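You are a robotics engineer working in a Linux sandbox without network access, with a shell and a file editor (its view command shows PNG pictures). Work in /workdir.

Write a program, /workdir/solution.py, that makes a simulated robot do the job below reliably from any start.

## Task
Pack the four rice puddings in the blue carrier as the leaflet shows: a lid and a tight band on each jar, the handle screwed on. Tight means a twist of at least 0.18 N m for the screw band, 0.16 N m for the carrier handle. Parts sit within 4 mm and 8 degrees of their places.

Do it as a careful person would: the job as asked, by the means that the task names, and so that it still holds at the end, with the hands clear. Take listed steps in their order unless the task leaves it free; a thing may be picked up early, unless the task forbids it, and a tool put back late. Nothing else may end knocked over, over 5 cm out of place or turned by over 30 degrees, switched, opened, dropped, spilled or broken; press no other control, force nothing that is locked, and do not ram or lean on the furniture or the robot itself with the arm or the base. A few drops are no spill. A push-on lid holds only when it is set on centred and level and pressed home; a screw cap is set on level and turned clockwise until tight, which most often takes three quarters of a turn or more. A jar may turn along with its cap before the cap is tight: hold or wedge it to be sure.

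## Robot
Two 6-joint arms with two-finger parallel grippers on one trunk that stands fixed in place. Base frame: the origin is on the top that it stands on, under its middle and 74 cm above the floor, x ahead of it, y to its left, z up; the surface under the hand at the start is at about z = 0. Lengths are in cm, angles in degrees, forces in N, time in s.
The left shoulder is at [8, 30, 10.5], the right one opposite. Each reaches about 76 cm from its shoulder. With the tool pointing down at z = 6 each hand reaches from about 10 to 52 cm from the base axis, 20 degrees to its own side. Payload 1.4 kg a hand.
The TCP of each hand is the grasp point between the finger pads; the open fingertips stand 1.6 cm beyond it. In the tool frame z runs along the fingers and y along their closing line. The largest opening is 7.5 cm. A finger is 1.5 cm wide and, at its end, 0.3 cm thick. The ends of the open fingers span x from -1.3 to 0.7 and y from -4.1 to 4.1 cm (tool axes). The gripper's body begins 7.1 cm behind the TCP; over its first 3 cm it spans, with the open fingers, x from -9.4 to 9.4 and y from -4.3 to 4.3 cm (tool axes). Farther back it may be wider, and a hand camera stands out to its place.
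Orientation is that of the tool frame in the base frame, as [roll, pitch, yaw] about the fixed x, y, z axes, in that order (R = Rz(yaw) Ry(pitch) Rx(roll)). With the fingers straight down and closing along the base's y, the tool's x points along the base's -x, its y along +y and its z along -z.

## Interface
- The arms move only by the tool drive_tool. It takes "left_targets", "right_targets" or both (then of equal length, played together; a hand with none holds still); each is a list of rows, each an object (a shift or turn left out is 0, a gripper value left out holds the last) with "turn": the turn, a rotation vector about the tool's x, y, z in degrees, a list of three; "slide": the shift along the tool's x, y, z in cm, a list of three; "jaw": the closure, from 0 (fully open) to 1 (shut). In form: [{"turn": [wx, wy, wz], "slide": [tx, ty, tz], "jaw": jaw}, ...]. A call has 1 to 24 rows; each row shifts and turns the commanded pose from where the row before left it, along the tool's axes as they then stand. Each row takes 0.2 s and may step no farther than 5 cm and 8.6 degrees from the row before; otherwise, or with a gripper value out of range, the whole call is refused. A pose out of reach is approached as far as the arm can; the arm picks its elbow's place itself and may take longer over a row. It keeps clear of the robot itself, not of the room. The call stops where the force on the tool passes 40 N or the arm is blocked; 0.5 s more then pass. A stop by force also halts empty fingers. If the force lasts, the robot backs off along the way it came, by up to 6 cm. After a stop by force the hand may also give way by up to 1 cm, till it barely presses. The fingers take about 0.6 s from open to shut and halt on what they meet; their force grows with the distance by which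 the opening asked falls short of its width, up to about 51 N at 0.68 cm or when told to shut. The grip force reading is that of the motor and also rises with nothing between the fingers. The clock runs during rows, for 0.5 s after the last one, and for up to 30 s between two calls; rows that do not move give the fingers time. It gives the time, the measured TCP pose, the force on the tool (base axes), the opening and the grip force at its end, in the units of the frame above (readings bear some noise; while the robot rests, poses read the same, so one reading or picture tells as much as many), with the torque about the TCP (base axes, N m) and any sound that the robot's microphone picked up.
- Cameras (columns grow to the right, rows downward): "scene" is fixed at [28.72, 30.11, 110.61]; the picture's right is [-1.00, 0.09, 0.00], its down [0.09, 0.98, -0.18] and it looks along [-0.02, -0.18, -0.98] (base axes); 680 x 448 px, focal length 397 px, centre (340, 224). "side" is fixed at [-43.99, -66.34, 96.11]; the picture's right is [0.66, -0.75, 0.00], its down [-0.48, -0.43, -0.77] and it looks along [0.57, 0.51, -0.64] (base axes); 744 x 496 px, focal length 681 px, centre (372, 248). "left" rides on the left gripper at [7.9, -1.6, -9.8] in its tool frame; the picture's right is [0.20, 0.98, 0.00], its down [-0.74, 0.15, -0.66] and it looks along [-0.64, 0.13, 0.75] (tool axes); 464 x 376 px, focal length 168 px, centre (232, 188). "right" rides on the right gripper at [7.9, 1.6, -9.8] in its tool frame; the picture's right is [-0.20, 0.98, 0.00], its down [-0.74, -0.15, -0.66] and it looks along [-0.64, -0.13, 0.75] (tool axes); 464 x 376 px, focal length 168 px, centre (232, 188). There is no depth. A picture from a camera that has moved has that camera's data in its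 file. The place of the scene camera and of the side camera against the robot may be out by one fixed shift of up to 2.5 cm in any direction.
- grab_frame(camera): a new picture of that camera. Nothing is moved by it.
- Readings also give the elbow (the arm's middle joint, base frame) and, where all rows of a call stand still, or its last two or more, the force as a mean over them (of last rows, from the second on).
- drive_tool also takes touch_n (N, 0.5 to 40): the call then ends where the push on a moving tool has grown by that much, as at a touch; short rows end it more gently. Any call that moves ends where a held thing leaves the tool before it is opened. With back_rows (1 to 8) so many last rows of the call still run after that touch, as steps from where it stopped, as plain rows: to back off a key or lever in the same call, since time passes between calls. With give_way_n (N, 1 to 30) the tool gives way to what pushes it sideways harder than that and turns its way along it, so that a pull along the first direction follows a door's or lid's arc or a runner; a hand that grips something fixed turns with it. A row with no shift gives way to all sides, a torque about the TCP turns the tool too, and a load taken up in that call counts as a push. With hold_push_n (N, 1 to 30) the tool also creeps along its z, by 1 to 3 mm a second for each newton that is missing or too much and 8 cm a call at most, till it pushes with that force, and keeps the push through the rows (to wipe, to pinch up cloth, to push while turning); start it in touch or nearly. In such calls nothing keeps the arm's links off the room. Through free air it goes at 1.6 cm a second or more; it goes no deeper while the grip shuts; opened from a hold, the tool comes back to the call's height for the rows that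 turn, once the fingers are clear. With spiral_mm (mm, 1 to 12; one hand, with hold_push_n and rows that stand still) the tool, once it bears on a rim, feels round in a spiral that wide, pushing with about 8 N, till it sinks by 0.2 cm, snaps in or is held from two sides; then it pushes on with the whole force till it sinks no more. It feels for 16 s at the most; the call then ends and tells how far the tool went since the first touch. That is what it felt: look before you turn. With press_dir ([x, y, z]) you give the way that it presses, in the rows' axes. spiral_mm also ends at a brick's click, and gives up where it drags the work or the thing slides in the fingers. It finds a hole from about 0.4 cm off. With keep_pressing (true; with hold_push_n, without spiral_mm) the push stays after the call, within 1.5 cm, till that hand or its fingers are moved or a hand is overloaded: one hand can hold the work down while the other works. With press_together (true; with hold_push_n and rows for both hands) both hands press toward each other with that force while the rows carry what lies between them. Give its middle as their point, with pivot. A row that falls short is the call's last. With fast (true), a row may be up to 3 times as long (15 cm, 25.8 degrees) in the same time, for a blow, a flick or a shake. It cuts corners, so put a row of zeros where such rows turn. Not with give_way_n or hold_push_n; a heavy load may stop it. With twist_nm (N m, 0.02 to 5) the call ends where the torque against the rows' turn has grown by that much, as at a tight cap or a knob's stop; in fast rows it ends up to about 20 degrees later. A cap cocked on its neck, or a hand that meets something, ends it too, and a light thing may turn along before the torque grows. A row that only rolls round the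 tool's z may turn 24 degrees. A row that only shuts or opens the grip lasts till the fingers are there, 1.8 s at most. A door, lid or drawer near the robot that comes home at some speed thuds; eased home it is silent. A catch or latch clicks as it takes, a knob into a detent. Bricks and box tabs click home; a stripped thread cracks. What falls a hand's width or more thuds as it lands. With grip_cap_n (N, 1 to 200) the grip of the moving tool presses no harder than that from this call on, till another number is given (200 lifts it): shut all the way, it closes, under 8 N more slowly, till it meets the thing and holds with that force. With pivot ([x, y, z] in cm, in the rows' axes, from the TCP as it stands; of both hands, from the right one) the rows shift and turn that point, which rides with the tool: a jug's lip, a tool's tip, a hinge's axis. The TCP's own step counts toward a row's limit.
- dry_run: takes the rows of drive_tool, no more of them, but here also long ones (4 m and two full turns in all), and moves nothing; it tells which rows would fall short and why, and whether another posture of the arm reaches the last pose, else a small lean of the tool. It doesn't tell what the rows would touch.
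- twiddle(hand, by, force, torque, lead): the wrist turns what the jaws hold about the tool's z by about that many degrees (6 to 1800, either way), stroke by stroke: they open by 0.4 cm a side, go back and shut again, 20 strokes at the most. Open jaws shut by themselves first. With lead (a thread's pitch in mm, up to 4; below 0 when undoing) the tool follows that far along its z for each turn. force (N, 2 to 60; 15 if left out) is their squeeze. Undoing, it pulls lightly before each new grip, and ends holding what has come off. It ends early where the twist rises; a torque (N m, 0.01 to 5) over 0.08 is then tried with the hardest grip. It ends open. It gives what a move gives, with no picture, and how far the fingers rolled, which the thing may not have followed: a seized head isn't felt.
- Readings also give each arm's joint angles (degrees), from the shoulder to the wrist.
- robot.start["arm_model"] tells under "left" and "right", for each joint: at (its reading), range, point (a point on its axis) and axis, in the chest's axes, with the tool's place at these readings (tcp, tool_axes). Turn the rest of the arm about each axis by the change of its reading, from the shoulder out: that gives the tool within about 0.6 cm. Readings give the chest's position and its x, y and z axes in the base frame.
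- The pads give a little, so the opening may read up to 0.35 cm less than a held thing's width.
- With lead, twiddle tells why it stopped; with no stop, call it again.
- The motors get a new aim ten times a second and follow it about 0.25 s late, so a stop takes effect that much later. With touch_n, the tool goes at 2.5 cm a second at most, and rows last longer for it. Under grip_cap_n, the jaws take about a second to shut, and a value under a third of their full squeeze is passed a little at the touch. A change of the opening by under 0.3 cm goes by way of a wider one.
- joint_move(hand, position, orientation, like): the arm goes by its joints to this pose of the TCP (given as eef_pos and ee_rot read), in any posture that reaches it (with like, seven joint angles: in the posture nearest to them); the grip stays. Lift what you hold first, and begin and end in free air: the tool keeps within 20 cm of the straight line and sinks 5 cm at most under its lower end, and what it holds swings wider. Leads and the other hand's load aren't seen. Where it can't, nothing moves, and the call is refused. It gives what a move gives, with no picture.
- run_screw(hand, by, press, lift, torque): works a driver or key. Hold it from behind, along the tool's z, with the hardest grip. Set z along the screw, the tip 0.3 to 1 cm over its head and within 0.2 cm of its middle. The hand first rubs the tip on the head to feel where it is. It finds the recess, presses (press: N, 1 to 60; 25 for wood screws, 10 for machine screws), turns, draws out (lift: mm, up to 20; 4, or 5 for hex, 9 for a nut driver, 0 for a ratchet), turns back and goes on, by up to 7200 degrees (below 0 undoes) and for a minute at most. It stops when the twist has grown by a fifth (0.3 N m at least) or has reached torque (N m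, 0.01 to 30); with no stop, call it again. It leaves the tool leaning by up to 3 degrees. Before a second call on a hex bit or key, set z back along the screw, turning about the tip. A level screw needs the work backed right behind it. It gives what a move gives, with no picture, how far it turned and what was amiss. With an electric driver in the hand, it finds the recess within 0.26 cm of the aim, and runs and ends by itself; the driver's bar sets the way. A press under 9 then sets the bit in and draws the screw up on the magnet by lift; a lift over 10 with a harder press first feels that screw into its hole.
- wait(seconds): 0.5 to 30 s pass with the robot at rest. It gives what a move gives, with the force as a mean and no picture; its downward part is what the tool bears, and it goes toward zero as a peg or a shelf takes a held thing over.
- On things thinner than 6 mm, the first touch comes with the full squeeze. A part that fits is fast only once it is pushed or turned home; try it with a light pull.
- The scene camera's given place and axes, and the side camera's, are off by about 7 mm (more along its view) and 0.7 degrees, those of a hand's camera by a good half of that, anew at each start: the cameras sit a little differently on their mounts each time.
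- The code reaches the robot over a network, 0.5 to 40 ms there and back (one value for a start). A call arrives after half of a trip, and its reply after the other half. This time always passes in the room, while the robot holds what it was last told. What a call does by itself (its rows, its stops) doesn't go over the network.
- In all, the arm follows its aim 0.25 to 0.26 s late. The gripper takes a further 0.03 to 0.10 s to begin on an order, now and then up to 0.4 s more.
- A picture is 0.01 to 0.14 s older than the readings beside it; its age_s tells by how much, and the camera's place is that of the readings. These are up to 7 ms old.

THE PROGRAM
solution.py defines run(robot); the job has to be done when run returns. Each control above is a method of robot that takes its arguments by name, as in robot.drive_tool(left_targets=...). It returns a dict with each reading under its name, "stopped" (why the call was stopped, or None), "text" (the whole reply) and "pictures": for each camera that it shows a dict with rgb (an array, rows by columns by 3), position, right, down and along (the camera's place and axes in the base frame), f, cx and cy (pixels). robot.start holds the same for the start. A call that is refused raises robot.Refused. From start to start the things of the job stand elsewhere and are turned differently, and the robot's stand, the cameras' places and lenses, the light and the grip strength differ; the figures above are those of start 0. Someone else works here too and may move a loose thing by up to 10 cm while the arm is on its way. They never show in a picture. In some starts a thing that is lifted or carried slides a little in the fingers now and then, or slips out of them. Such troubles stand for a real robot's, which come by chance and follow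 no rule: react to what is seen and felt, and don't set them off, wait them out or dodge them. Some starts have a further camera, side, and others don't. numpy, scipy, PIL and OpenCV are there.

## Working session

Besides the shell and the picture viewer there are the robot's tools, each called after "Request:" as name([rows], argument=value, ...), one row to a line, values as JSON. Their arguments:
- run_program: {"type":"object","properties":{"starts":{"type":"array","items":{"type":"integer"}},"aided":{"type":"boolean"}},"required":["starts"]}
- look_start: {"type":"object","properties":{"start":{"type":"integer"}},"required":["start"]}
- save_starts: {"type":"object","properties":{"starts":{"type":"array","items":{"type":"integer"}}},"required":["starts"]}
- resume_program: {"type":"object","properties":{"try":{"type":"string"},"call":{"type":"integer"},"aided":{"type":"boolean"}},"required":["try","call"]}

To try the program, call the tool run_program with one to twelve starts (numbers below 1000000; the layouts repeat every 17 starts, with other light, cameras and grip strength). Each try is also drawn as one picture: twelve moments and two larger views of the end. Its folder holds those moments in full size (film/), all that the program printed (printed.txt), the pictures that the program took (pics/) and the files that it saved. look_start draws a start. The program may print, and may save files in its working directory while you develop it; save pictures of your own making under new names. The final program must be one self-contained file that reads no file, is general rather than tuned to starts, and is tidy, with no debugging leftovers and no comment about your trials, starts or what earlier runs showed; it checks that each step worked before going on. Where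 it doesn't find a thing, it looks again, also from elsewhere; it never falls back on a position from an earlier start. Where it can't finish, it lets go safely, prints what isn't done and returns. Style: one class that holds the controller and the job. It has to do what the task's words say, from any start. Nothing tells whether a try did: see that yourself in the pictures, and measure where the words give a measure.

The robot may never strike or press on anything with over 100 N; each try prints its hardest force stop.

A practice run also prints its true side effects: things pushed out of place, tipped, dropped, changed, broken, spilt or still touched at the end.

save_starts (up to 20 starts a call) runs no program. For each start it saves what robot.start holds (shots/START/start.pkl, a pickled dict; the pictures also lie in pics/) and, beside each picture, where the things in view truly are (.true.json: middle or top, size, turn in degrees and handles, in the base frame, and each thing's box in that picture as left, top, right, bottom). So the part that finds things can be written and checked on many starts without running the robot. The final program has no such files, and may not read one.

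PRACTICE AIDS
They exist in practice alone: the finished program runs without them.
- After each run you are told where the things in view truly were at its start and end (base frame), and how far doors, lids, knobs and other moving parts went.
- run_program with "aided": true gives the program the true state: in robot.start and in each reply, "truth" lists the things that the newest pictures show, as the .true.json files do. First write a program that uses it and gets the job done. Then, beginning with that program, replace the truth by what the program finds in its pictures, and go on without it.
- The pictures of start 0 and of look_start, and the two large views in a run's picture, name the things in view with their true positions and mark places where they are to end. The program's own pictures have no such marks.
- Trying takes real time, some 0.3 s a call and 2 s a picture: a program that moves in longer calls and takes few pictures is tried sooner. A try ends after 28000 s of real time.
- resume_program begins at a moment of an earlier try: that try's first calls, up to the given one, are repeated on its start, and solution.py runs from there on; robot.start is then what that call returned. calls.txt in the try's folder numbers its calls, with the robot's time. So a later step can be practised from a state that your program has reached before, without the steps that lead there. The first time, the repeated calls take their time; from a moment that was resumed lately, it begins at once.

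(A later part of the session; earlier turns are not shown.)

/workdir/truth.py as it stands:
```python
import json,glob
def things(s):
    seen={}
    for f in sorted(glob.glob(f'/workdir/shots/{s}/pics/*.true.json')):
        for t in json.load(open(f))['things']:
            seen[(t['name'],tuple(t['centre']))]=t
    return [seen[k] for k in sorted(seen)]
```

View /workdir/v/m0.png

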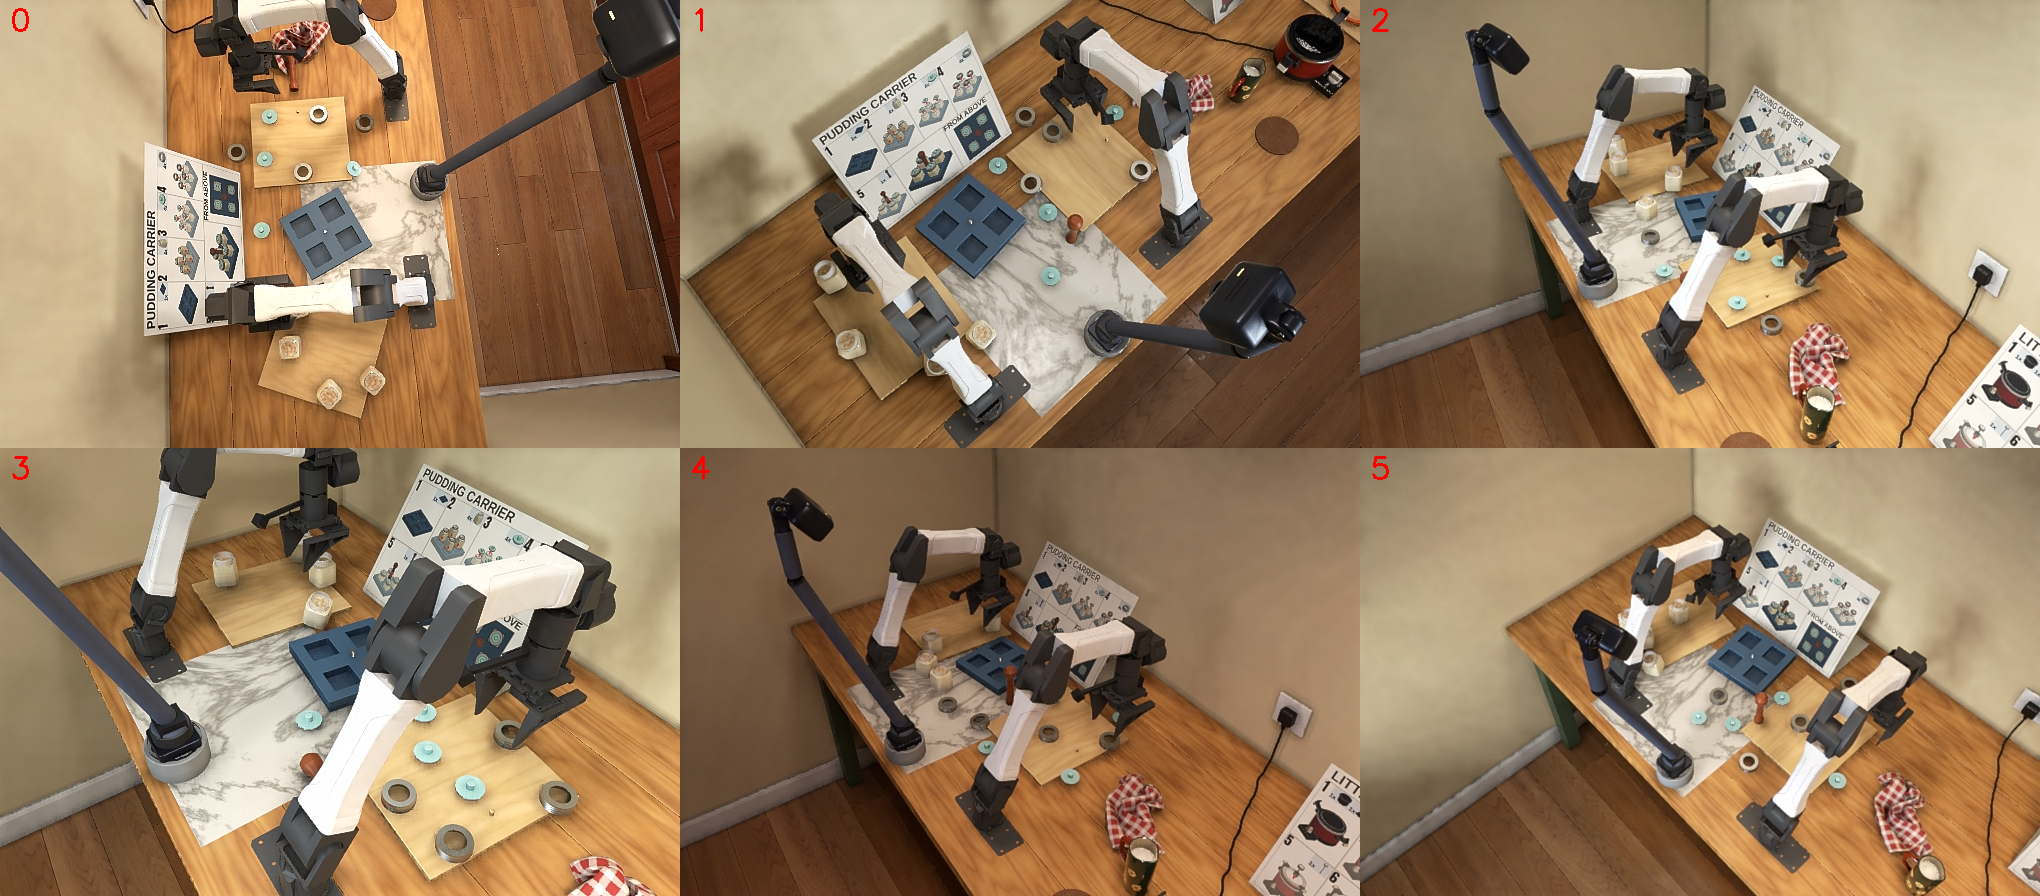

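View /workdir/v/m1.png

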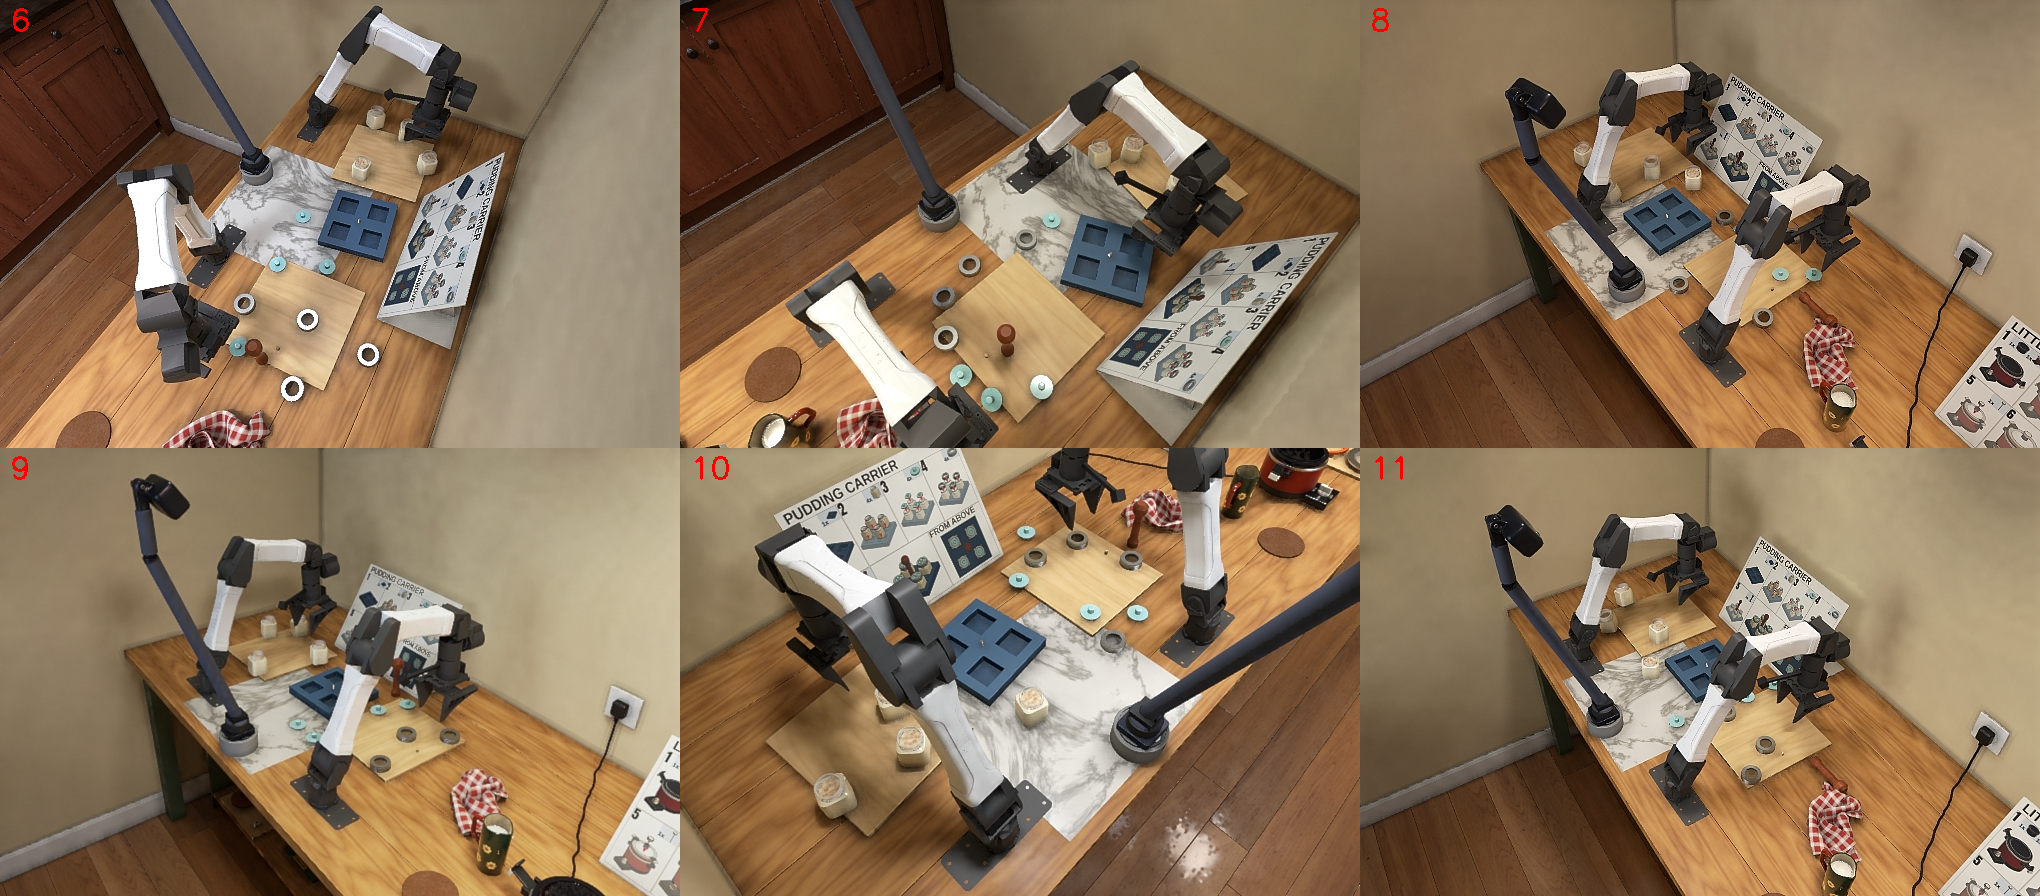

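View /workdir/v/m2.png

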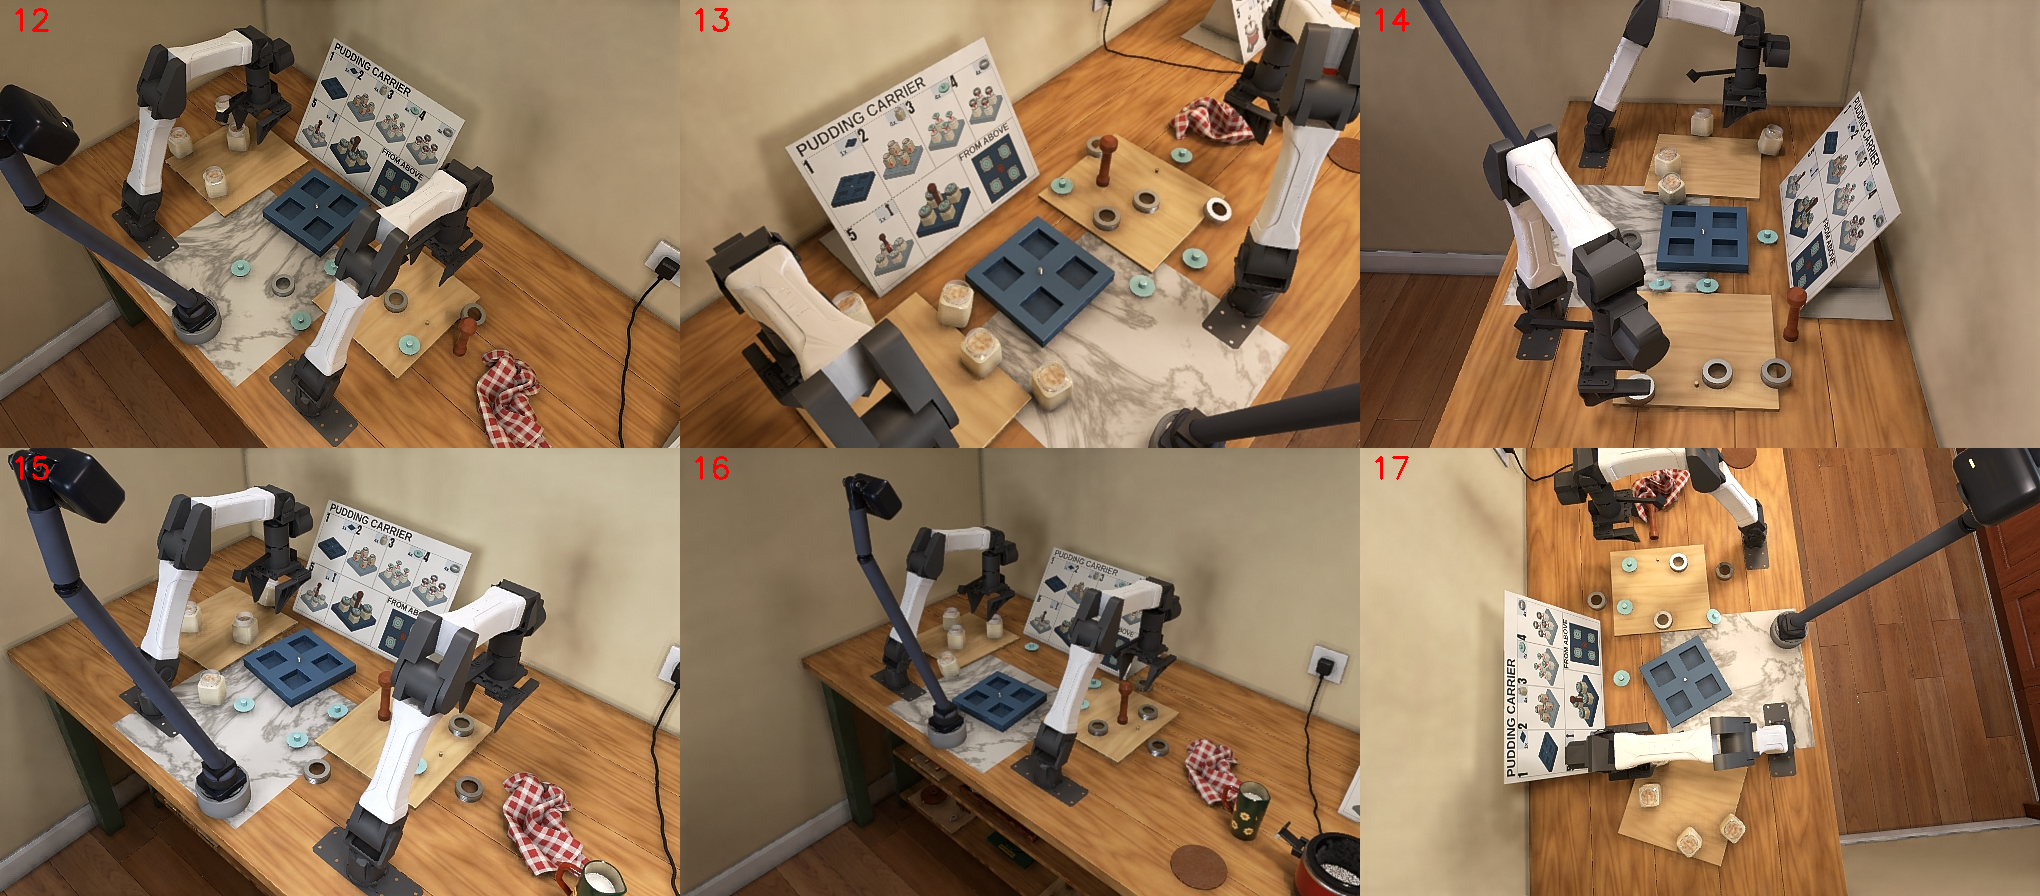

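```bash
cd /workdir; python3 -c "
from truth import *
import pickle
for s in range(6,17):
    d=pickle.load(open(f'shots/{s}/start.pkl','rb'))
    print('--',s,list(d['pictures']),d['pictures'].get('side',{}).get('position'),d['left_eef_pos'],d['left_ee_rot'],d['right_eef_pos'],d['right_ee_rot'])
    by={}
    for t in things(s):
        if 'yaw' not in t: print(t); continue
        by.setdefault(t['name'],[]).append('(%.0f,%.0f,%.1f y%d%s)'%(*t['centre'],t['yaw'],' T%d'%t['tilt'] if t['tilt'] else ''))
    for k,v in by.items(): print('   ',k,' '.join(v))
"

```

```text
-- 6 ['scene', 'right', 'left', 'side'] [  -1.96 -109.61   91.2 ] [39.8, 29.7, 10.99] [-179.8, -1.2, -180.0] [19.56, -52.42, 11.62] [-179.7, -0.4, 180.0]
{'name': 'napkin', 'centre': [34.5, -67.9, 2.1], 'corners': [[23.7, -72.5, 1.1], [31.6, -79.4, 1.4], [42.8, -60.3, 0.4], [38.4, -57.7, 0.1]], 'top_z': 6.0, 'own_corners': [[37.2, -60.3, 0.1], [42.2, -68.4, 0.1], [32.9, -79.1, 0.1], [26.0, -72.7, 0.1]], 'lies_open': 0.27, 'box': [467, 436, 568, 496]}
    carrier handle (33,-48,7.1 y16)
    jar carrier (38,-4,2.0 y99)
    pudding board (35,23,0.5 y-84)
    pudding jar (25,38,3.8 y54 T12) (30,14,4.3 y-91) (37,36,4.3 y109) (48,25,4.3 y126)
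    pudding jar lid (22,-8,1.1 y100) (24,-26,2.1 y25) (27,-48,2.1 y-15) (36,-20,1.1 y-166)
    screw band (22,-39,1.8 y161) (38,-36,1.8 y92) (43,-51,1.3 y-170 T12) (55,-36,0.8 y159)
-- 7 ['scene', 'right', 'left', 'side'] [  9.01  26.99 110.63] [39.78, 29.64, 10.06] [-179.7, -1.2, 179.9] [39.87, -29.68, 11.6] [179.8, -1.9, 179.8]
{'name': 'napkin', 'centre': [34.5, -37.9, 2.1], 'corners': [[23.7, -42.5, 1.1], [31.6, -49.4, 1.4], [42.8, -30.3, 0.4], [38.4, -27.7, 0.1]], 'top_z': 6.0, 'own_corners': [[37.2, -30.3, 0.1], [42.2, -38.4, 0.1], [32.9, -49.1, 0.1], [26.0, -42.7, 0.1]], 'lies_open': 0.27, 'box': [414, 30, 500, 80]}
    carrier handle (38,-11,7.1 y5)
    jar carrier (38,21,2.0 y-62)
    pudding carrier leaflet (63,21,13.3 y-91)
    pudding jar (16,43,3.8 y-25 T12) (21,51,4.3 y118) (23,65,4.3 y39) (37,50,4.3 y32)
    pudding jar lid (21,20,1.1 y27) (35,-21,1.1 y101) (43,-20,1.7 y-128 T28) (48,-11,2.1 y71)
    screw band (16,-4,0.8 y110) (19,-13,1.3 y-95 T12) (20,11,0.8 y-110) (27,-19,1.8 y168)
-- 8 ['scene', 'right', 'left', 'side'] [-13.93 -51.51  83.83] [39.67, 29.68, 11.39] [-179.9, -1.6, -179.9] [39.69, -29.68, 12.2] [179.7, -1.6, -179.7]
    carrier handle (35,-38,1.7 y-180 T87)
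    jar carrier (23,14,2.0 y91)
    lid board (30,-16,1.0 y-90)
    pudding board (30,42,0.5 y-90)
    pudding jar (14,33,3.9 y106 T14) (17,53,4.3 y101) (31,34,4.3 y148) (39,22,3.3 y144)
    pudding jar lid (30,-14,2.1 y169) (36,-23,2.1 y115) (38,-2,1.7 y0 T28) (43,-28,2.1 y-111)
    screw band (12,-8,0.8 y153) (22,-31,1.4 y-180 T14) (38,4,0.8 y12) (49,-14,0.8 y-19)
-- 9 ['scene', 'right', 'left', 'side'] [-11.91 -46.36  89.29] [39.8, 29.65, 12.2] [-179.8, -1.1, 179.9] [39.64, -29.63, 12.41] [179.7, -2.1, 180.0]
    carrier handle (50,-5,6.1 y-98)
    jar carrier (34,5,2.0 y-86)
    lid board (36,-21,1.0 y-90)
    pudding board (36,37,0.5 y-90)
    pudding jar (22,29,4.3 y84) (38,49,4.3 y70) (42,24,4.3 y-19) (48,44,4.3 y-101)
    pudding jar lid (17,-2,1.1 y5) (17,-9,1.1 y-145) (39,-10,2.1 y24) (47,-13,2.1 y-54)
    screw band (16,-22,0.8 y58) (24,-29,1.8 y64) (38,-24,1.8 y75) (46,-31,1.8 y-64)
-- 10 ['scene', 'right', 'left', 'side'] [ -6.26 -80.32 110.49] [39.69, 29.63, 12.8] [-179.6, -1.5, -180.0] [39.89, -29.71, 12.7] [179.8, -1.3, 179.8]
    carrier handle (34,-43,6.1 y-155)
    jar carrier (35,6,2.0 y-83)
    lid board (36,-26,1.0 y-90)
    pudding board (36,34,0.5 y-84)
    pudding jar (18,10,3.3 y73) (26,31,4.3 y47) (29,45,4.3 y-107) (37,27,4.3 y161)
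    pudding jar lid (18,-25,1.1 y82) (26,-17,2.1 y-69) (44,-13,2.1 y-55) (55,-27,1.1 y149)
    screw band (17,-15,0.8 y-148) (29,-37,1.8 y-85) (43,-33,1.8 y78) (46,-22,1.8 y8)
-- 11 ['scene', 'right', 'left', 'side'] [  58.18 -119.53  140.67] [39.69, 29.7, 10.83] [-179.8, -1.4, -179.9] [39.9, -29.73, 11.68] [179.6, -1.8, -179.0]
    carrier handle (41,-47,1.7 y4 T87)
    jar carrier (36,3,2.0 y-90)
    lid board (36,-26,1.0 y-90)
    pudding board (36,32,0.5 y-90)
    pudding jar (19,37,3.8 y144 T11) (21,11,3.3 y-116) (30,47,3.9 y93 T17) (30,24,4.3 y8)
    pudding jar lid (17,-10,1.1 y-64) (39,-13,2.1 y66) (49,-13,2.1 y-19) (55,-24,1.1 y129)
    screw band (16,-22,0.8 y-147) (24,-36,1.8 y-53) (31,-15,1.8 y88) (33,-30,1.8 y60)
-- 12 ['scene', 'right', 'left', 'side'] [ -60.93 -119.82  108.49] [39.74, 29.66, 10.97] [-179.7, -1.3, 180.0] [39.75, -29.65, 11.82] [179.8, -2.1, 179.9]
    carrier handle (36,-44,6.1 y32)
    jar carrier (40,5,2.0 y-175)
    lid board (36,-26,1.0 y-90)
    pudding board (36,32,0.5 y-91)
    pudding jar (26,27,4.3 y-24) (28,45,4.3 y-90) (41,36,4.3 y-53) (45,47,3.9 y-119 T14)
    pudding jar lid (16,5,1.1 y122) (16,-15,1.1 y-138) (28,-36,2.1 y-99) (31,-10,1.1 y6)
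    screw band (20,-6,0.8 y53) (34,-27,1.8 y91) (41,-18,1.8 y13) (44,-41,1.4 y-146 T13)
-- 13 ['scene', 'right', 'left', 'side'] [ 46.28 -80.97  78.26] [39.69, 29.7, 10.95] [-179.8, -1.4, -179.9] [21.0, -61.68, 11.35] [-179.5, -0.2, 179.7]
{'name': 'napkin', 'centre': [34.5, -67.9, 2.1], 'corners': [[23.7, -72.5, 1.1], [31.6, -79.4, 1.4], [42.8, -60.3, 0.4], [38.4, -57.7, 0.1]], 'top_z': 6.0, 'own_corners': [[37.2, -60.3, 0.1], [42.2, -68.4, 0.1], [32.9, -79.1, 0.1], [26.0, -72.7, 0.1]], 'lies_open': 0.27, 'box': [274, 471, 374, 496]}
    carrier handle (42,-35,7.1 y-87)
    jar carrier (35,-8,2.0 y-91)
    pudding board (36,22,0.5 y-90)
    pudding jar (20,6,3.3 y-17) (32,10,4.3 y1) (41,7,3.9 y-55 T13) (52,20,3.8 y77 T12)
    pudding jar lid (18,-31,1.1 y-20) (21,-19,1.1 y171) (34,-53,1.1 y2) (47,-28,2.1 y-128)
    screw band (20,-44,1.5 y-69 T16) (32,-36,1.8 y90) (35,-27,1.8 y-154) (49,-42,1.8 y93)
-- 14 ['scene', 'right', 'left', 'side'] [  0.61 -12.02 102.98] [39.68, 29.65, 10.96] [-179.7, -1.4, 180.0] [19.3, -52.56, 11.76] [-179.5, -0.5, -179.9]
{'name': 'napkin', 'centre': [34.5, -67.9, 2.1], 'corners': [[23.7, -72.5, 1.1], [31.6, -79.4, 1.4], [42.8, -60.3, 0.4], [38.4, -57.7, 0.1]], 'top_z': 6.0, 'own_corners': [[37.2, -60.3, 0.1], [42.2, -68.4, 0.1], [32.9, -79.1, 0.1], [26.0, -72.7, 0.1]], 'lies_open': 0.27, 'box': [692, 251, 744, 293]}
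    carrier handle (53,-33,6.1 y-146)
    jar carrier (36,-7,2.0 y-90)
    pudding board (35,22,0.5 y-94)
    pudding jar (26,18,4.3 y146) (28,7,3.9 y-137 T14) (34,38,3.8 y-20 T12) (52,30,3.8 y-84 T14)
    pudding jar lid (17,-35,1.1 y-115) (27,-22,1.7 y-145 T23) (37,-21,1.3 y-77 T7) (50,-6,1.1 y-97)
    screw band (19,-8,0.8 y-107) (26,-47,1.8 y11) (39,-43,1.8 y21) (49,-42,1.8 y-36)
-- 15 ['scene', 'right', 'left', 'side'] [-27.69  54.81  74.38] [39.76, 29.66, 11.47] [-179.7, -1.3, 180.0] [39.59, -29.65, 12.29] [179.7, -2.3, 180.0]
    carrier handle (37,-10,7.1 y-108)
    jar carrier (36,16,2.0 y-98)
    lid board (36,-16,1.0 y-90)
    pudding board (36,42,0.5 y-90)
    pudding jar (17,23,3.3 y-148) (29,48,4.3 y-142) (36,34,4.3 y17) (51,41,4.0 y-92 T23)
    pudding jar lid (19,16,1.1 y-2) (19,-0,1.1 y13) (29,-23,2.1 y-157) (31,-1,1.3 y-142 T6)
    screw band (16,-9,0.8 y121) (19,-22,0.8 y-91) (32,-34,0.8 y-175) (45,-24,1.8 y70)
-- 16 ['scene', 'right', 'left', 'side'] [ -46.44 -174.68  127.41] [39.77, 29.7, 11.0] [-179.9, -1.3, -179.9] [39.74, -29.67, 11.8] [179.8, -2.0, 180.0]
    carrier handle (35,-30,7.1 y0)
    jar carrier (20,1,2.0 y-176)
    lid board (36,-26,1.0 y-90)
    pudding board (36,35,0.5 y-91)
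    pudding jar (20,23,3.8 y-105 T13) (32,33,4.3 y38) (39,44,4.3 y125) (45,29,4.3 y137)
    pudding jar lid (18,-22,1.1 y140) (33,-18,2.1 y-146) (44,-14,2.1 y-84) (48,15,1.1 y-76)
    screw band (28,-28,1.8 y45) (33,-43,0.8 y-129) (43,-33,1.8 y-16) (54,-24,0.8 y78)
```

```bash
cd /workdir; cat > solution.py <<'E'
import numpy as np, pickle, time, os, sys
def show(r,tag):
    print(tag, r.get('t'), r['stopped'], r.get('left_eef_pos'), r.get('left_ee_rot'), r.get('left_contact_force'), r.get('left_grip_width'), r.get('left_joint angles'), list(r['pictures']), round(time.time()-T0,2))
def run(robot):
    global T0
    T0=time.time()
    r=robot.drive_tool(left_targets=[{"slide":[0,0,-3]}]*4); show(r,'up'); print(r['text']); print(list(r))
    for i in range(3):
        r=robot.drive_tool(left_targets=[{"slide":[0,0,0]}]); show(r,'zero')
    for i in range(6):
        r=robot.drive_tool(left_targets=[{"slide":[0,0,-0.1]}]); show(r,'z+.1')
    for i in range(6):
        r=robot.drive_tool(left_targets=[{"slide":[0,0,0.1]}]); show(r,'z-.1')
    for i in range(6):
        r=robot.drive_tool(left_targets=[{"slide":[0,0.1,0]}]); show(r,'y+.1')
    for i in range(6):
        r=robot.drive_tool(left_targets=[{"slide":[0,-0.1,0]}]); show(r,'y-.1')
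    for i in range(6):
        r=robot.drive_tool(left_targets=[{"slide":[-0.1,0,0]}]); show(r,'x+.1')
    for i in range(6):
        r=robot.drive_tool(left_targets=[{"slide":[0.1,0,0]}]); show(r,'x-.1')
    r=robot.grab_frame(camera='left'); show(r,'grab'); print(r['text']); print(list(r)); print({k:v for k,v in r['pictures']['left'].items() if k!='rgb'}); print(r.get('truth'))
    r=robot.drive_tool(left_targets=[{"jaw":1}],right_targets=[{"jaw":1}]); show(r,'shut')
    r=robot.grab_frame(camera='left'); show(r,'grab')
    r=robot.grab_frame(camera='right'); show(r,'grab')
    r=robot.drive_tool(left_targets=[{"jaw":0.5}],right_targets=[{"jaw":0.5}]); show(r,'half')
    r=robot.grab_frame(camera='left'); show(r,'grab')
    r=robot.grab_frame(camera='scene'); show(r,'grab')
    r=robot.dry_run(left_targets=[{"slide":[0,0,-5]}]*6); print(r)
    r=robot.joint_move(hand='left',position=[30,15,20],orientation=[180,0,180]); show(r,'jm'); print(r['text'])
    r=robot.wait(seconds=1); show(r,'wait')
    r=robot.grab_frame(camera='left'); show(r,'grab')
E
```

```text
(no output)
```

Request:
run_program(starts=[0], aided=true)

```text
start 0: the program crashed; ended at 31 s after 49 calls; force stops 0; side effects: none; picture: runs/002_start0/film.png
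truly, at the start (base frame, cm): jar carrier middle [30.3, 11.9, 2.0], turned 25.0 degrees; pudding jar middle [21.5, 51.1, 4.3], turned 44.0 degrees; pudding jar lid middle [45.8, -11.0, 2.1], turned 97.0 degrees; pudding jar middle [41.8, 41.2, 4.3], turned 89.0 degrees; pudding jar lid middle [43.7, -23.9, 2.1], turned 23.0 degrees; pudding jar middle [32.7, 53.4, 4.3], turned 130.0 degrees; pudding jar lid middle [48.0, 9.4, 1.1], turned 31.0 degrees; pudding jar middle [38.8, 31.4, 4.3], turned 103.0 degrees; pudding jar lid middle [20.6, -6.1, 1.8], turned -106.0 degrees; screw band middle [35.2, -6.1, 1.8], turned 111.0 degrees; screw band middle [53.9, -14.0, 0.8], turned -3.0 degrees; screw band middle [29.4, -23.3, 1.8], turned -87.0 degrees; screw band middle [16.1, -20.0, 0.8], turned 177.0 degrees; carrier handle middle [36.1, -38.2, 1.7], turned 2.0 degrees; pudding board middle [33.4, 43.4, 0.5], turned -112.0 degrees; lid board middle [35.5, -16.0, 1.0], turned -90.0 degrees
truly, at the end (base frame, cm): jar carrier middle [30.3, 11.9, 2.0], turned 25.0 degrees; pudding jar middle [21.5, 51.1, 4.3], turned 44.0 degrees; pudding jar lid middle [45.8, -11.0, 2.1], turned 97.0 degrees; pudding jar middle [41.8, 41.2, 4.3], turned 89.0 degrees; pudding jar lid middle [43.7, -23.9, 2.1], turned 23.0 degrees; pudding jar middle [32.7, 53.4, 4.3], turned 130.0 degrees; pudding jar lid middle [48.0, 9.4, 1.1], turned 31.0 degrees; pudding jar middle [38.8, 31.4, 4.3], turned 103.0 degrees; pudding jar lid middle [20.6, -6.1, 1.8], turned -106.0 degrees; screw band middle [35.2, -6.1, 1.8], turned 111.0 degrees; screw band middle [53.9, -14.0, 0.8], turned -3.0 degrees; screw band middle [29.4, -23.3, 1.8], turned -87.0 degrees; screw band middle [16.1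, -20.0, 0.8], turned 177.0 degrees; carrier handle middle [36.1, -38.2, 1.7], turned 2.0 degrees; lid board middle [35.5, -16.0, 1.0], turned -90.0 degrees; pudding board middle [33.4, 43.4, 0.5], turned -112.0 degrees
ame': 'pudding jar lid', 'centre': [45.8, -11.0, 2.1], 'size': [4.5, 4.5, 2.2], 'yaw': 97.0, 'tilt': 0, 'foot_top_z': [1.0, 3.2]}, {'name': 'pudding jar', 'centre': [41.8, 41.2, 4.3], 'size': [5.2, 5.2, 6.6], 'yaw': 89.0, 'tilt': 0, 'foot_top_z': [1.0, 7.6]}, {'name': 'pudding jar lid', 'centre': [43.7, -23.9, 2.1], 'size': [4.5, 4.5, 2.2], 'yaw': 23.0, 'tilt': 0, 'foot_top_z': [1.0, 3.2]}, {'name': 'pudding jar', 'centre': [32.7, 53.4, 4.3], 'size': [5.2, 5.2, 6.6], 'yaw': 130.0, 'tilt': 0, 'foot_top_z': [1.0, 7.6]}, {'name': 'pudding jar lid', 'centre': [48.0, 9.4, 1.1], 'size': [4.5, 4.5, 2.2], 'yaw': 31.0, 'tilt': 0, 'foot_top_z': [0.0, 2.2]}, {'name': 'pudding jar', 'centre': [38.8, 31.4, 4.3], 'size': [5.2, 5.2, 6.6], 'yaw': 103.0, 'tilt': 0, 'foot_top_z': [1.0, 7.6]}, {'name': 'pudding jar lid', 'centre': [20.6, -6.1, 1.8], 'size': [4.5, 4.5, 2.2], 'yaw': -106.0, 'tilt': 28, 'foot_top_z': [-0.6, 4.1]}, {'name': 'screw band', 'centre': [35.2, -6.1, 1.8], 'size': [5.3, 5.3, 1.6], 'yaw': 111.0, 'tilt': 0, 'foot_top_z': [1.0, 2.6]}, {'name': 'screw band', 'centre': [53.9, -14.0, 0.8], 'size': [5.3, 5.3, 1.6], 'yaw': -3.0, 'tilt': 0, 'foot_top_z': [0.0, 1.6]}, {'name': 'screw band', 'centre': [29.4, -23.3, 1.8], 'size': [5.3, 5.3, 1.6], 'yaw': -87.0, 'tilt': 0, 'foot_top_z': [1.0, 2.6]}, {'name': 'screw band', 'centre': [16.1, -20.0, 0.8], 'size': [5.3, 5.3, 1.6], 'yaw': 177.0, 'tilt': 0, 'foot_top_z': [0.0, 1.6]}, {'name': 'carrier handle', 'centre': [36.1, -38.2, 1.7], 'size': [3.6, 3.6, 12.2], 'yaw': 2.0, 'tilt': 87, 'foot_top_z': [-1.0, 4.3]}, {'name':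 'lid board', 'centre': [35.5, -16.0, 1.0], 'size': [26.0, 28.0, 2.0], 'yaw': -90.0, 'tilt': 0, 'foot_top_z': [0.0, 2.0]}, {'name': 'pudding board', 'centre': [33.4, 43.4, 0.5], 'size': [26.0, 28.0, 1.0], 'yaw': -112.0, 'tilt': 0, 'foot_top_z': [0.0, 1.0]}], 'pictures': {}}
Traceback (most recent call last):
  File "solution.py", line 30, in run
    r=robot.joint_move(hand='left',position=[30,15,20],orientation=[180,0,180]); show(r,'jm'); print(r['text'])
Refused: it found no way there; nothing moved
```

```bash
cd /workdir; ls -R runs/002_start0 | head -60; cut -c1-400 runs/002_start0/printed.txt | head -130; head -5 runs/002_start0/calls.txt | cut -c1-300
```

```text
runs/002_start0:
calls.txt
film
film.png
pics
printed.txt
solution.py

runs/002_start0/film:
00_0s.png
01_5s.png
02_5s.png
03_10s.png
04_16s.png
05_16s.png
06_22s.png
07_22s.png
08_27s.png
09_31s.png
10_31s.png
11_31s.png

runs/002_start0/pics:
000_left.json
000_left.png
000_right.json
000_right.png
000_scene.json
000_scene.png
000_side.json
000_side.png
046_left.json
046_left.png
048_left.json
048_left.png
049_right.json
049_right.png
051_left.json
051_left.png
052_scene.json
052_scene.png
up 0.9 None [41.01, 29.69, 14.69] [-179.7, 2.1, 180.0] [-1.1, -0.3, -1.1] 7.49 [0.3, 26.4, 0.0, 66.6, 84.9, 89.7, 0.4] [] 0.85
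t: 0.9
left_eef_pos: [41.01, 29.69, 14.69]
left_ee_rot: [-179.7, 2.1, 180.0]
left_contact_force: [-1.1, -0.3, -1.1]
left_wrist_torque: [-0.02, -0.25, -0.02]
left_grip_width: 7.49
left_finger_force: 0.2
left_joint angles: [0.3, 26.4, 0.0, 66.6, 84.9, 89.7, 0.4]
left_elbow: [19.67, 30.05, 34.2]
left hand out of reach, approached as far as the arm can: row 2 (row 2: joint 4 at its end (1 is at the shoulder); short by 1.6 cm and 0.0 degrees)
right_eef_pos: [39.85, -29.61, 12.34]
right_ee_rot: [179.6, -0.6, -180.0]
right_contact_force: [0.5, -0.8, -0.6]
right_wrist_torque: [0.01, -0.04, 0.01]
right_grip_width: 7.52
right_finger_force: 0.0
right_joint angles: [0.4, 25.4, 0.0, 73.8, 81.3, 89.6, 0.5]
right_elbow: [19.47, -29.91, 34.34]
left joints allow a turn about the tool's z of: [120.0, -120.0]
chest position: [0.01, 0.0, 10.49]
chest axes: [[1.0, 0.0, 0.0], [0.0, 1.0, 0.0], [0.0, 0.0, 1.0]]
['stopped', 'text', 't', 'left_eef_pos', 'left_ee_rot', 'left_contact_force', 'left_wrist_torque', 'left_grip_width', 'left_finger_force', 'left_joint angles', 'left_elbow', 'left hand out of reach, approached as far as the arm can', 'right_eef_pos', 'right_ee_rot', 'right_contact_force', 'right_wrist_torque', 'right_grip_width', 'right_finger_force', 'right_joint angles', 'right_elbow', "left joi
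zero 1.7 None [41.01, 29.69, 14.68] [-179.7, 2.1, 180.0] [-1.6, 0.2, -0.7] 7.49 [0.3, 26.4, 0.0, 66.5, 84.9, 89.7, 0.4] [] 1.39
zero 2.4 None [41.01, 29.69, 14.68] [-179.7, 2.1, 180.0] [-2.1, -0.5, -1.4] 7.49 [0.3, 26.4, 0.0, 66.5, 84.9, 89.7, 0.4] [] 1.96
zero 3.1 None [41.02, 29.69, 14.68] [-179.7, 2.1, 180.0] [-2.2, -0.5, -1.5] 7.49 [0.3, 26.4, 0.0, 66.5, 84.9, 89.7, 0.4] [] 2.58
z+.1 3.8 None [41.02, 29.69, 14.68] [-179.7, 2.1, 180.0] [-2.2, 0.5, -2.1] 7.49 [0.3, 26.4, 0.0, 66.5, 84.9, 89.7, 0.4] [] 3.23
z+.1 4.5 None [41.01, 29.66, 14.69] [-179.7, 2.1, 180.0] [-0.8, 0.4, -1.1] 7.49 [0.4, 26.4, 0.0, 66.5, 84.9, 89.7, 0.4] [] 3.9
z+.1 5.2 None [41.01, 29.64, 14.71] [-179.7, 2.1, 180.0] [0.3, -0.2, -0.4] 7.49 [0.4, 26.4, 0.0, 66.5, 84.9, 89.7, 0.4] [] 4.53
z+.1 5.9 None [41.01, 29.64, 14.7] [-179.7, 2.1, 180.0] [-0.2, -0.1, -0.2] 7.49 [0.4, 26.4, 0.0, 66.5, 84.9, 89.7, 0.4] [] 5.46
z+.1 6.6 None [41.01, 29.63, 14.74] [-179.7, 2.1, 180.0] [-1.4, -0.2, -1.9] 7.49 [0.4, 26.4, 0.0, 66.5, 84.9, 89.7, 0.4] [] 6.13
z+.1 7.3 None [41.01, 29.63, 14.74] [-179.7, 2.1, 180.0] [-2.6, 0.1, -2.0] 7.49 [0.4, 26.4, 0.0, 66.5, 84.9, 89.7, 0.4] [] 6.8
z-.1 8.1 None [41.02, 29.63, 14.74] [-179.7, 2.2, 180.0] [-0.7, -0.4, -0.8] 7.49 [0.4, 26.4, 0.0, 66.5, 84.9, 89.7, 0.4] [] 7.56
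z-.1 8.9 None [40.74, 29.54, 14.57] [-179.9, 1.6, 179.8] [6.6, 0.9, 2.4] 7.49 [0.6, 26.2, 0.0, 67.3, 84.9, 89.9, 0.4] [] 8.43
z-.1 9.6 None [40.69, 29.59, 14.48] [-179.8, 1.4, 179.9] [1.3, 0.2, 0.1] 7.49 [0.5, 26.3, 0.0, 67.4, 85.0, 89.8, 0.4] [] 9.16
z-.1 10.3 None [40.39, 29.58, 14.29] [-179.8, 0.8, 179.9] [2.1, 0.5, 0.8] 7.49 [0.5, 26.0, 0.0, 68.2, 85.0, 89.8, 0.4] [] 9.91
z-.1 11.0 None [40.19, 29.61, 14.25] [-179.8, 0.5, 179.9] [1.8, -0.9, -0.2] 7.49 [0.5, 25.8, 0.0, 68.7, 85.0, 89.8, 0.4] [] 10.92
z-.1 11.7 None [40.17, 29.61, 14.22] [-179.8, 0.4, 179.9] [1.9, 0.4, 0.4] 7.49 [0.5, 25.8, 0.0, 68.8, 85.0, 89.8, 0.4] [] 11.62
y+.1 12.4 None [40.15, 29.7, 14.2] [-179.7, 0.4, -179.9] [-2.8, -0.2, -1.8] 7.49 [0.3, 25.8, 0.0, 68.8, 85.0, 89.7, 0.4] [] 12.14
y+.1 13.1 None [40.17, 29.75, 14.23] [-179.8, 0.5, 180.0] [0.2, -0.4, -0.6] 7.49 [0.3, 25.8, 0.0, 68.8, 84.9, 89.8, 0.3] [] 12.63
y+.1 13.8 None [40.19, 29.84, 14.24] [-179.8, 0.5, -179.9] [-1.2, -0.3, -1.2] 7.49 [0.1, 25.8, 0.0, 68.7, 85.0, 89.8, 0.2] [] 13.11
y+.1 14.6 None [40.24, 29.97, 14.29] [-179.8, 0.6, -179.9] [-2.4, -0.5, -1.5] 7.49 [0.0, 25.8, 0.0, 68.6, 85.0, 89.8, 0.0] [] 13.67
y+.1 15.3 None [40.23, 30.07, 14.29] [-179.8, 0.6, -179.9] [0.7, 0.5, 0.3] 7.49 [-0.2, 25.8, 0.0, 68.6, 84.9, 89.8, -0.1] [] 14.29
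y+.1 16.0 None [40.25, 30.21, 14.29] [-179.8, 0.6, -179.9] [0.3, -0.6, -0.5] 7.49 [-0.4, 25.8, 0.0, 68.6, 85.0, 89.8, -0.3] [] 14.82
y-.1 16.7 None [40.27, 30.11, 14.28] [-179.8, 0.6, -179.9] [-2.5, -0.7, -1.3] 7.49 [-0.3, 25.8, 0.0, 68.6, 84.9, 89.8, -0.2] [] 15.9
y-.1 17.4 None [40.27, 30.05, 14.27] [-179.8, 0.6, -180.0] [-0.1, 0.3, -1.1] 7.49 [-0.2, 25.8, 0.0, 68.6, 84.9, 89.8, -0.2] [] 16.7
y-.1 18.1 None [40.27, 30.02, 14.27] [-179.8, 0.6, -180.0] [-0.7, 0.2, -1.9] 7.49 [-0.1, 25.8, 0.0, 68.6, 84.9, 89.8, -0.2] [] 17.31
y-.1 18.8 None [40.24, 29.95, 14.3] [-179.8, 0.6, -180.0] [-0.8, -0.6, -0.9] 7.49 [0.0, 25.8, 0.0, 68.6, 84.9, 89.8, 0.0] [] 18.04
y-.1 19.5 None [40.26, 29.85, 14.27] [-179.8, 0.6, -180.0] [-1.4, 0.8, -1.3] 7.49 [0.1, 25.8, 0.0, 68.6, 84.9, 89.8, 0.1] [] 18.78
y-.1 20.2 None [40.26, 29.78, 14.28] [-179.8, 0.6, -180.0] [-1.3, 0.7, 0.1] 7.49 [0.3, 25.8, 0.0, 68.6, 84.9, 89.8, 0.2] [] 19.59
x+.1 21.0 None [40.38, 29.76, 14.33] [-179.8, 0.9, -180.0] [-2.3, 1.4, -1.5] 7.49 [0.2, 25.9, 0.0, 68.3, 84.9, 89.8, 0.2] [] 20.35
x+.1 21.7 None [40.53, 29.77, 14.28] [-179.8, 0.9, 179.9] [-2.9, -0.3, -1.8] 7.49 [0.2, 26.2, 0.0, 67.9, 84.9, 89.8, 0.2] [] 21.14
x+.1 22.4 None [40.59, 29.73, 14.25] [-179.8, 0.9, -180.0] [-7.4, 1.3, -4.3] 7.49 [0.3, 26.4, 0.0, 67.8, 84.9, 89.8, 0.3] [] 22.36
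x+.1 23.1 None [40.83, 29.66, 14.36] [-179.8, 1.3, 179.9] [-5.9, 0.4, -4.0] 7.49 [0.4, 26.6, 0.0, 67.2, 84.9, 89.8, 0.3] [] 23.02
x+.1 23.8 None [40.98, 29.7, 14.27] [-179.8, 1.4, 180.0] [-2.7, -0.7, -2.1] 7.49 [0.3, 26.9, 0.0, 66.9, 84.8, 89.8, 0.3] [] 23.7
x+.1 24.5 None [41.11, 29.73, 14.3] [-179.8, 1.5, 180.0] [-2.4, 0.4, -0.8] 7.49 [0.3, 27.1, 0.0, 66.5, 84.8, 89.8, 0.3] [] 24.34
x-.1 25.2 None [41.11, 29.71, 14.32] [-179.8, 1.6, 180.0] [-0.9, 0.1, -0.4] 7.49 [0.3, 27.1, 0.0, 66.5, 84.8, 89.8, 0.3] [] 25.13
x-.1 25.9 None [40.95, 29.74, 14.14] [-179.8, 1.1, 180.0] [1.1, 0.4, -0.5] 7.49 [0.3, 27.1, 0.0, 67.0, 84.8, 89.8, 0.3] [] 25.88
x-.1 26.6 None [40.87, 29.71, 14.11] [-179.8, 0.9, 180.0] [0.3, 0.0, -0.1] 7.49 [0.3, 27.1, 0.0, 67.1, 84.9, 89.8, 0.3] [] 26.62
x-.1 27.4 None [40.68, 29.72, 14.11] [-179.8, 0.7, -180.0] [2.5, 0.5, -0.3] 7.49 [0.3, 26.7, 0.0, 67.6, 84.9, 89.8, 0.3] [] 27.43
x-.1 28.1 None [40.48, 29.69, 14.15] [-179.8, 0.6, 179.9] [2.4, 0.4, 1.5] 7.49 [0.4, 26.4, 0.0, 68.1, 84.9, 89.8, 0.3] [] 28.48
x-.1 28.8 None [40.36, 29.72, 14.19] [-179.8, 0.5, 179.9] [3.1, 0.5, 0.7] 7.49 [0.4, 26.2, 0.0, 68.4, 85.0, 89.8, 0.3] [] 29.22
grab None None None None None None None ['left'] 29.73
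taken
['stopped', 'text', 'taken', 'truth', 'pictures']
{'position': array([32.39, 28.13, 23.92]), 'right': array([-0.2019,  0.9794, -0.0044]), 'down': array([0.7321, 0.154 , 0.6636]), 'along': array([ 0.6506,  0.1308, -0.7481]), 'f': 167.7, 'cx': 232.0, 'cy': 188.0, 'age_s': 0.02}
[{'name': 'jar carrier', 'centre': [30.3, 11.9, 2.0], 'size': [19.0, 19.0, 4.0], 'yaw': 25.0, 'tilt': 0, 'foot_top_z': [0.0, 4.0]}, {'name': 'pudding jar', 'centre': [21.5, 51.1, 4.3], 'size': [5.2, 5.2, 6.6], 'yaw': 44.0, 'tilt': 0, 'foot_top_z': [1.0, 7.6]}, {'name': 'pudding jar lid', 'centre': [45.8, -11.0, 2.1], 'size': [4.5, 4.5, 2.2], 'yaw': 97.0, 'tilt': 0, 'foot_top_z': [1.0, 3.2]}, {'nam
shut 29.9 None [40.33, 29.72, 14.18] [-179.8, 0.5, 180.0] [0.1, -0.4, -1.3] 0.0 [0.3, 26.1, 0.0, 68.5, 84.9, 89.8, 0.4] [] 30.88
grab None None None None None None None ['left'] 31.38
grab None None None None None None None ['right'] 31.72
half 31.0 None [40.31, 29.71, 14.17] [-179.8, 0.4, 180.0] [1.0, -0.4, 0.0] 3.78 [0.4, 26.1, 0.0, 68.5, 84.9, 89.8, 0.4] [] 32.74
grab None None None None None None None ['left'] 33.24
grab None None None None None None None ['scene'] 33.88
{'stopped': None, 'text': 'left hand would fall short: row 1, 2, 3, 4, 5, 6 (row 1: joint 4 at its end (1 is at the shoulder); short by 4.3 cm and 0.0 degrees; no clear posture reaches the last pose from here)', 'left hand would fall short': 'row 1, 2, 3, 4, 5, 6 (row 1: joint 4 at its end (1 is at the shoulder); short by 4.3 cm and 0.0 degrees; no clear posture reaches the last pose from here)', 
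Traceback (most recent call last):
  File "solution.py", line 30, in run
    r=robot.joint_move(hand='left',position=[30,15,20],orientation=[180,0,180]); show(r,'jm'); print(r['text'])
Refused: it found no way there; nothing moved
1 0.9 s drive_tool
2 1.7 s drive_tool
3 2.4 s drive_tool
4 3.1 s drive_tool
5 3.8 s drive_tool
```

```bash
cd /workdir; cat > kin0.py <<'E'
import numpy as np, pickle
from scipy.spatial.transform import Rotation as Rot
def zero_model(m):
    at=np.radians(m['at']); P=np.array(m['point'],float); A=np.array(m['axis'],float)
    q=np.radians([0,0,0,90,0,90,0])
    R=np.eye(3); t=np.zeros(3); Ps=[];As=[]
    for i in range(7):
        Ps.append(R@P[i]+t); As.append(R@A[i])
        Ri=Rot.from_rotvec(A[i]*(q[i]-at[i])).as_matrix()
        t=R@(P[i]-Ri@P[i])+t; R=R@Ri
    return np.array(Ps),np.array(As),R@np.array(m['tcp'])+t,R@np.array(m['tool_axes']).T
if __name__=='__main__':
  np.set_printoptions(precision=3,suppress=True)
  for s in (0,6):
    d=pickle.load(open(f'shots/{s}/start.pkl','rb'))
    for h in ('left','right'):
        P,A,t,R=zero_model(d['arm_model'][h]); print(s,h,d['arm_model'][h]['at']); print(np.hstack([P,A]),t,R.ravel())
E
python3 kin0.py; python3 -c "
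import cv2,numpy as np
L=[cv2.imread(f'runs/002_start0/pics/{n}.png') for n in ['046_left','048_left','051_left','049_right']]
cv2.imwrite('v/a.png',cv2.resize(np.vstack([np.hstack(L[:2]),np.hstack(L[2:])]),None,fx=2,fy=2,interpolation=cv2.INTER_CUBIC))"
```

```text
0 left [0.4, 25.81, 0.0, 78.04, 77.4, 89.74, 0.41]
[[ 6.    30.    -4.09   0.     0.    -1.   ]
 [ 8.    29.994  0.     0.     1.     0.   ]
 [ 8.    29.994  0.     0.     0.     0.   ]
 [ 7.995 29.994 26.402  0.     1.    -0.   ]
 [32.501 29.991 32.403  0.     1.    -0.   ]
 [39.897 29.997 36.355 -0.    -0.     1.   ]
 [43.434 29.995 32.402 -1.    -0.    -0.   ]] [56.534 30.003 27.997] [ 0. -0.  1.  0.  1.  0. -1.  0.  0.]
0 right [0.4, 25.43, 0.0, 73.8, 81.36, 89.63, 0.46]
[[  6.    -30.     -4.09    0.      0.      1.   ]
 [  8.    -29.994   0.     -0.      1.      0.   ]
 [  8.    -29.994   0.      0.      0.      0.   ]
 [  8.    -29.993  26.409  -0.      1.     -0.   ]
 [ 32.496 -29.999  32.406  -0.      1.     -0.   ]
 [ 39.895 -30.006  36.352   0.     -0.     -1.   ]
 [ 43.426 -30.001  32.409   1.     -0.     -0.   ]] [ 56.523 -29.999  28.004] [-0.  0.  1. -0.  1. -0. -1.  0. -0.]
6 left [0.38, 25.75, 0.0, 76.54, 78.87, 89.79, 0.38]
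[[ 6.    30.    -4.09   0.     0.    -1.   ]
 [ 8.    29.993 -0.    -0.     1.     0.   ]
 [ 8.    29.993 -0.     0.     0.     0.   ]
 [ 8.    29.999 26.402 -0.     1.     0.   ]
 [32.494 29.996 32.403 -0.     1.     0.   ]
 [39.896 30.001 36.354 -0.    -0.     1.   ]
 [43.427 30.008 32.405 -1.    -0.    -0.   ]] [56.529 30.005 28.01 ] [ 0. -0.  1. -0.  1.  0. -1.  0.  0.]
6 right [-51.01, 3.38, 0.0, 103.23, 73.42, 90.51, -51.0]
[[  6.    -30.     -4.09    0.      0.      1.   ]
 [  7.998 -29.996  -0.      0.      1.      0.   ]
 [  7.998 -29.996  -0.      0.      0.      0.   ]
 [  7.998 -29.995  26.406   0.      1.     -0.   ]
 [ 32.495 -29.995  32.409   0.      1.     -0.   ]
 [ 39.893 -29.999  36.36    0.     -0.     -1.   ]
 [ 43.425 -30.     32.413   1.     -0.      0.   ]] [ 56.528 -30.003  28.01 ] [ 0.  0.  1. -0.  1. -0. -1. -0.  0.]
```

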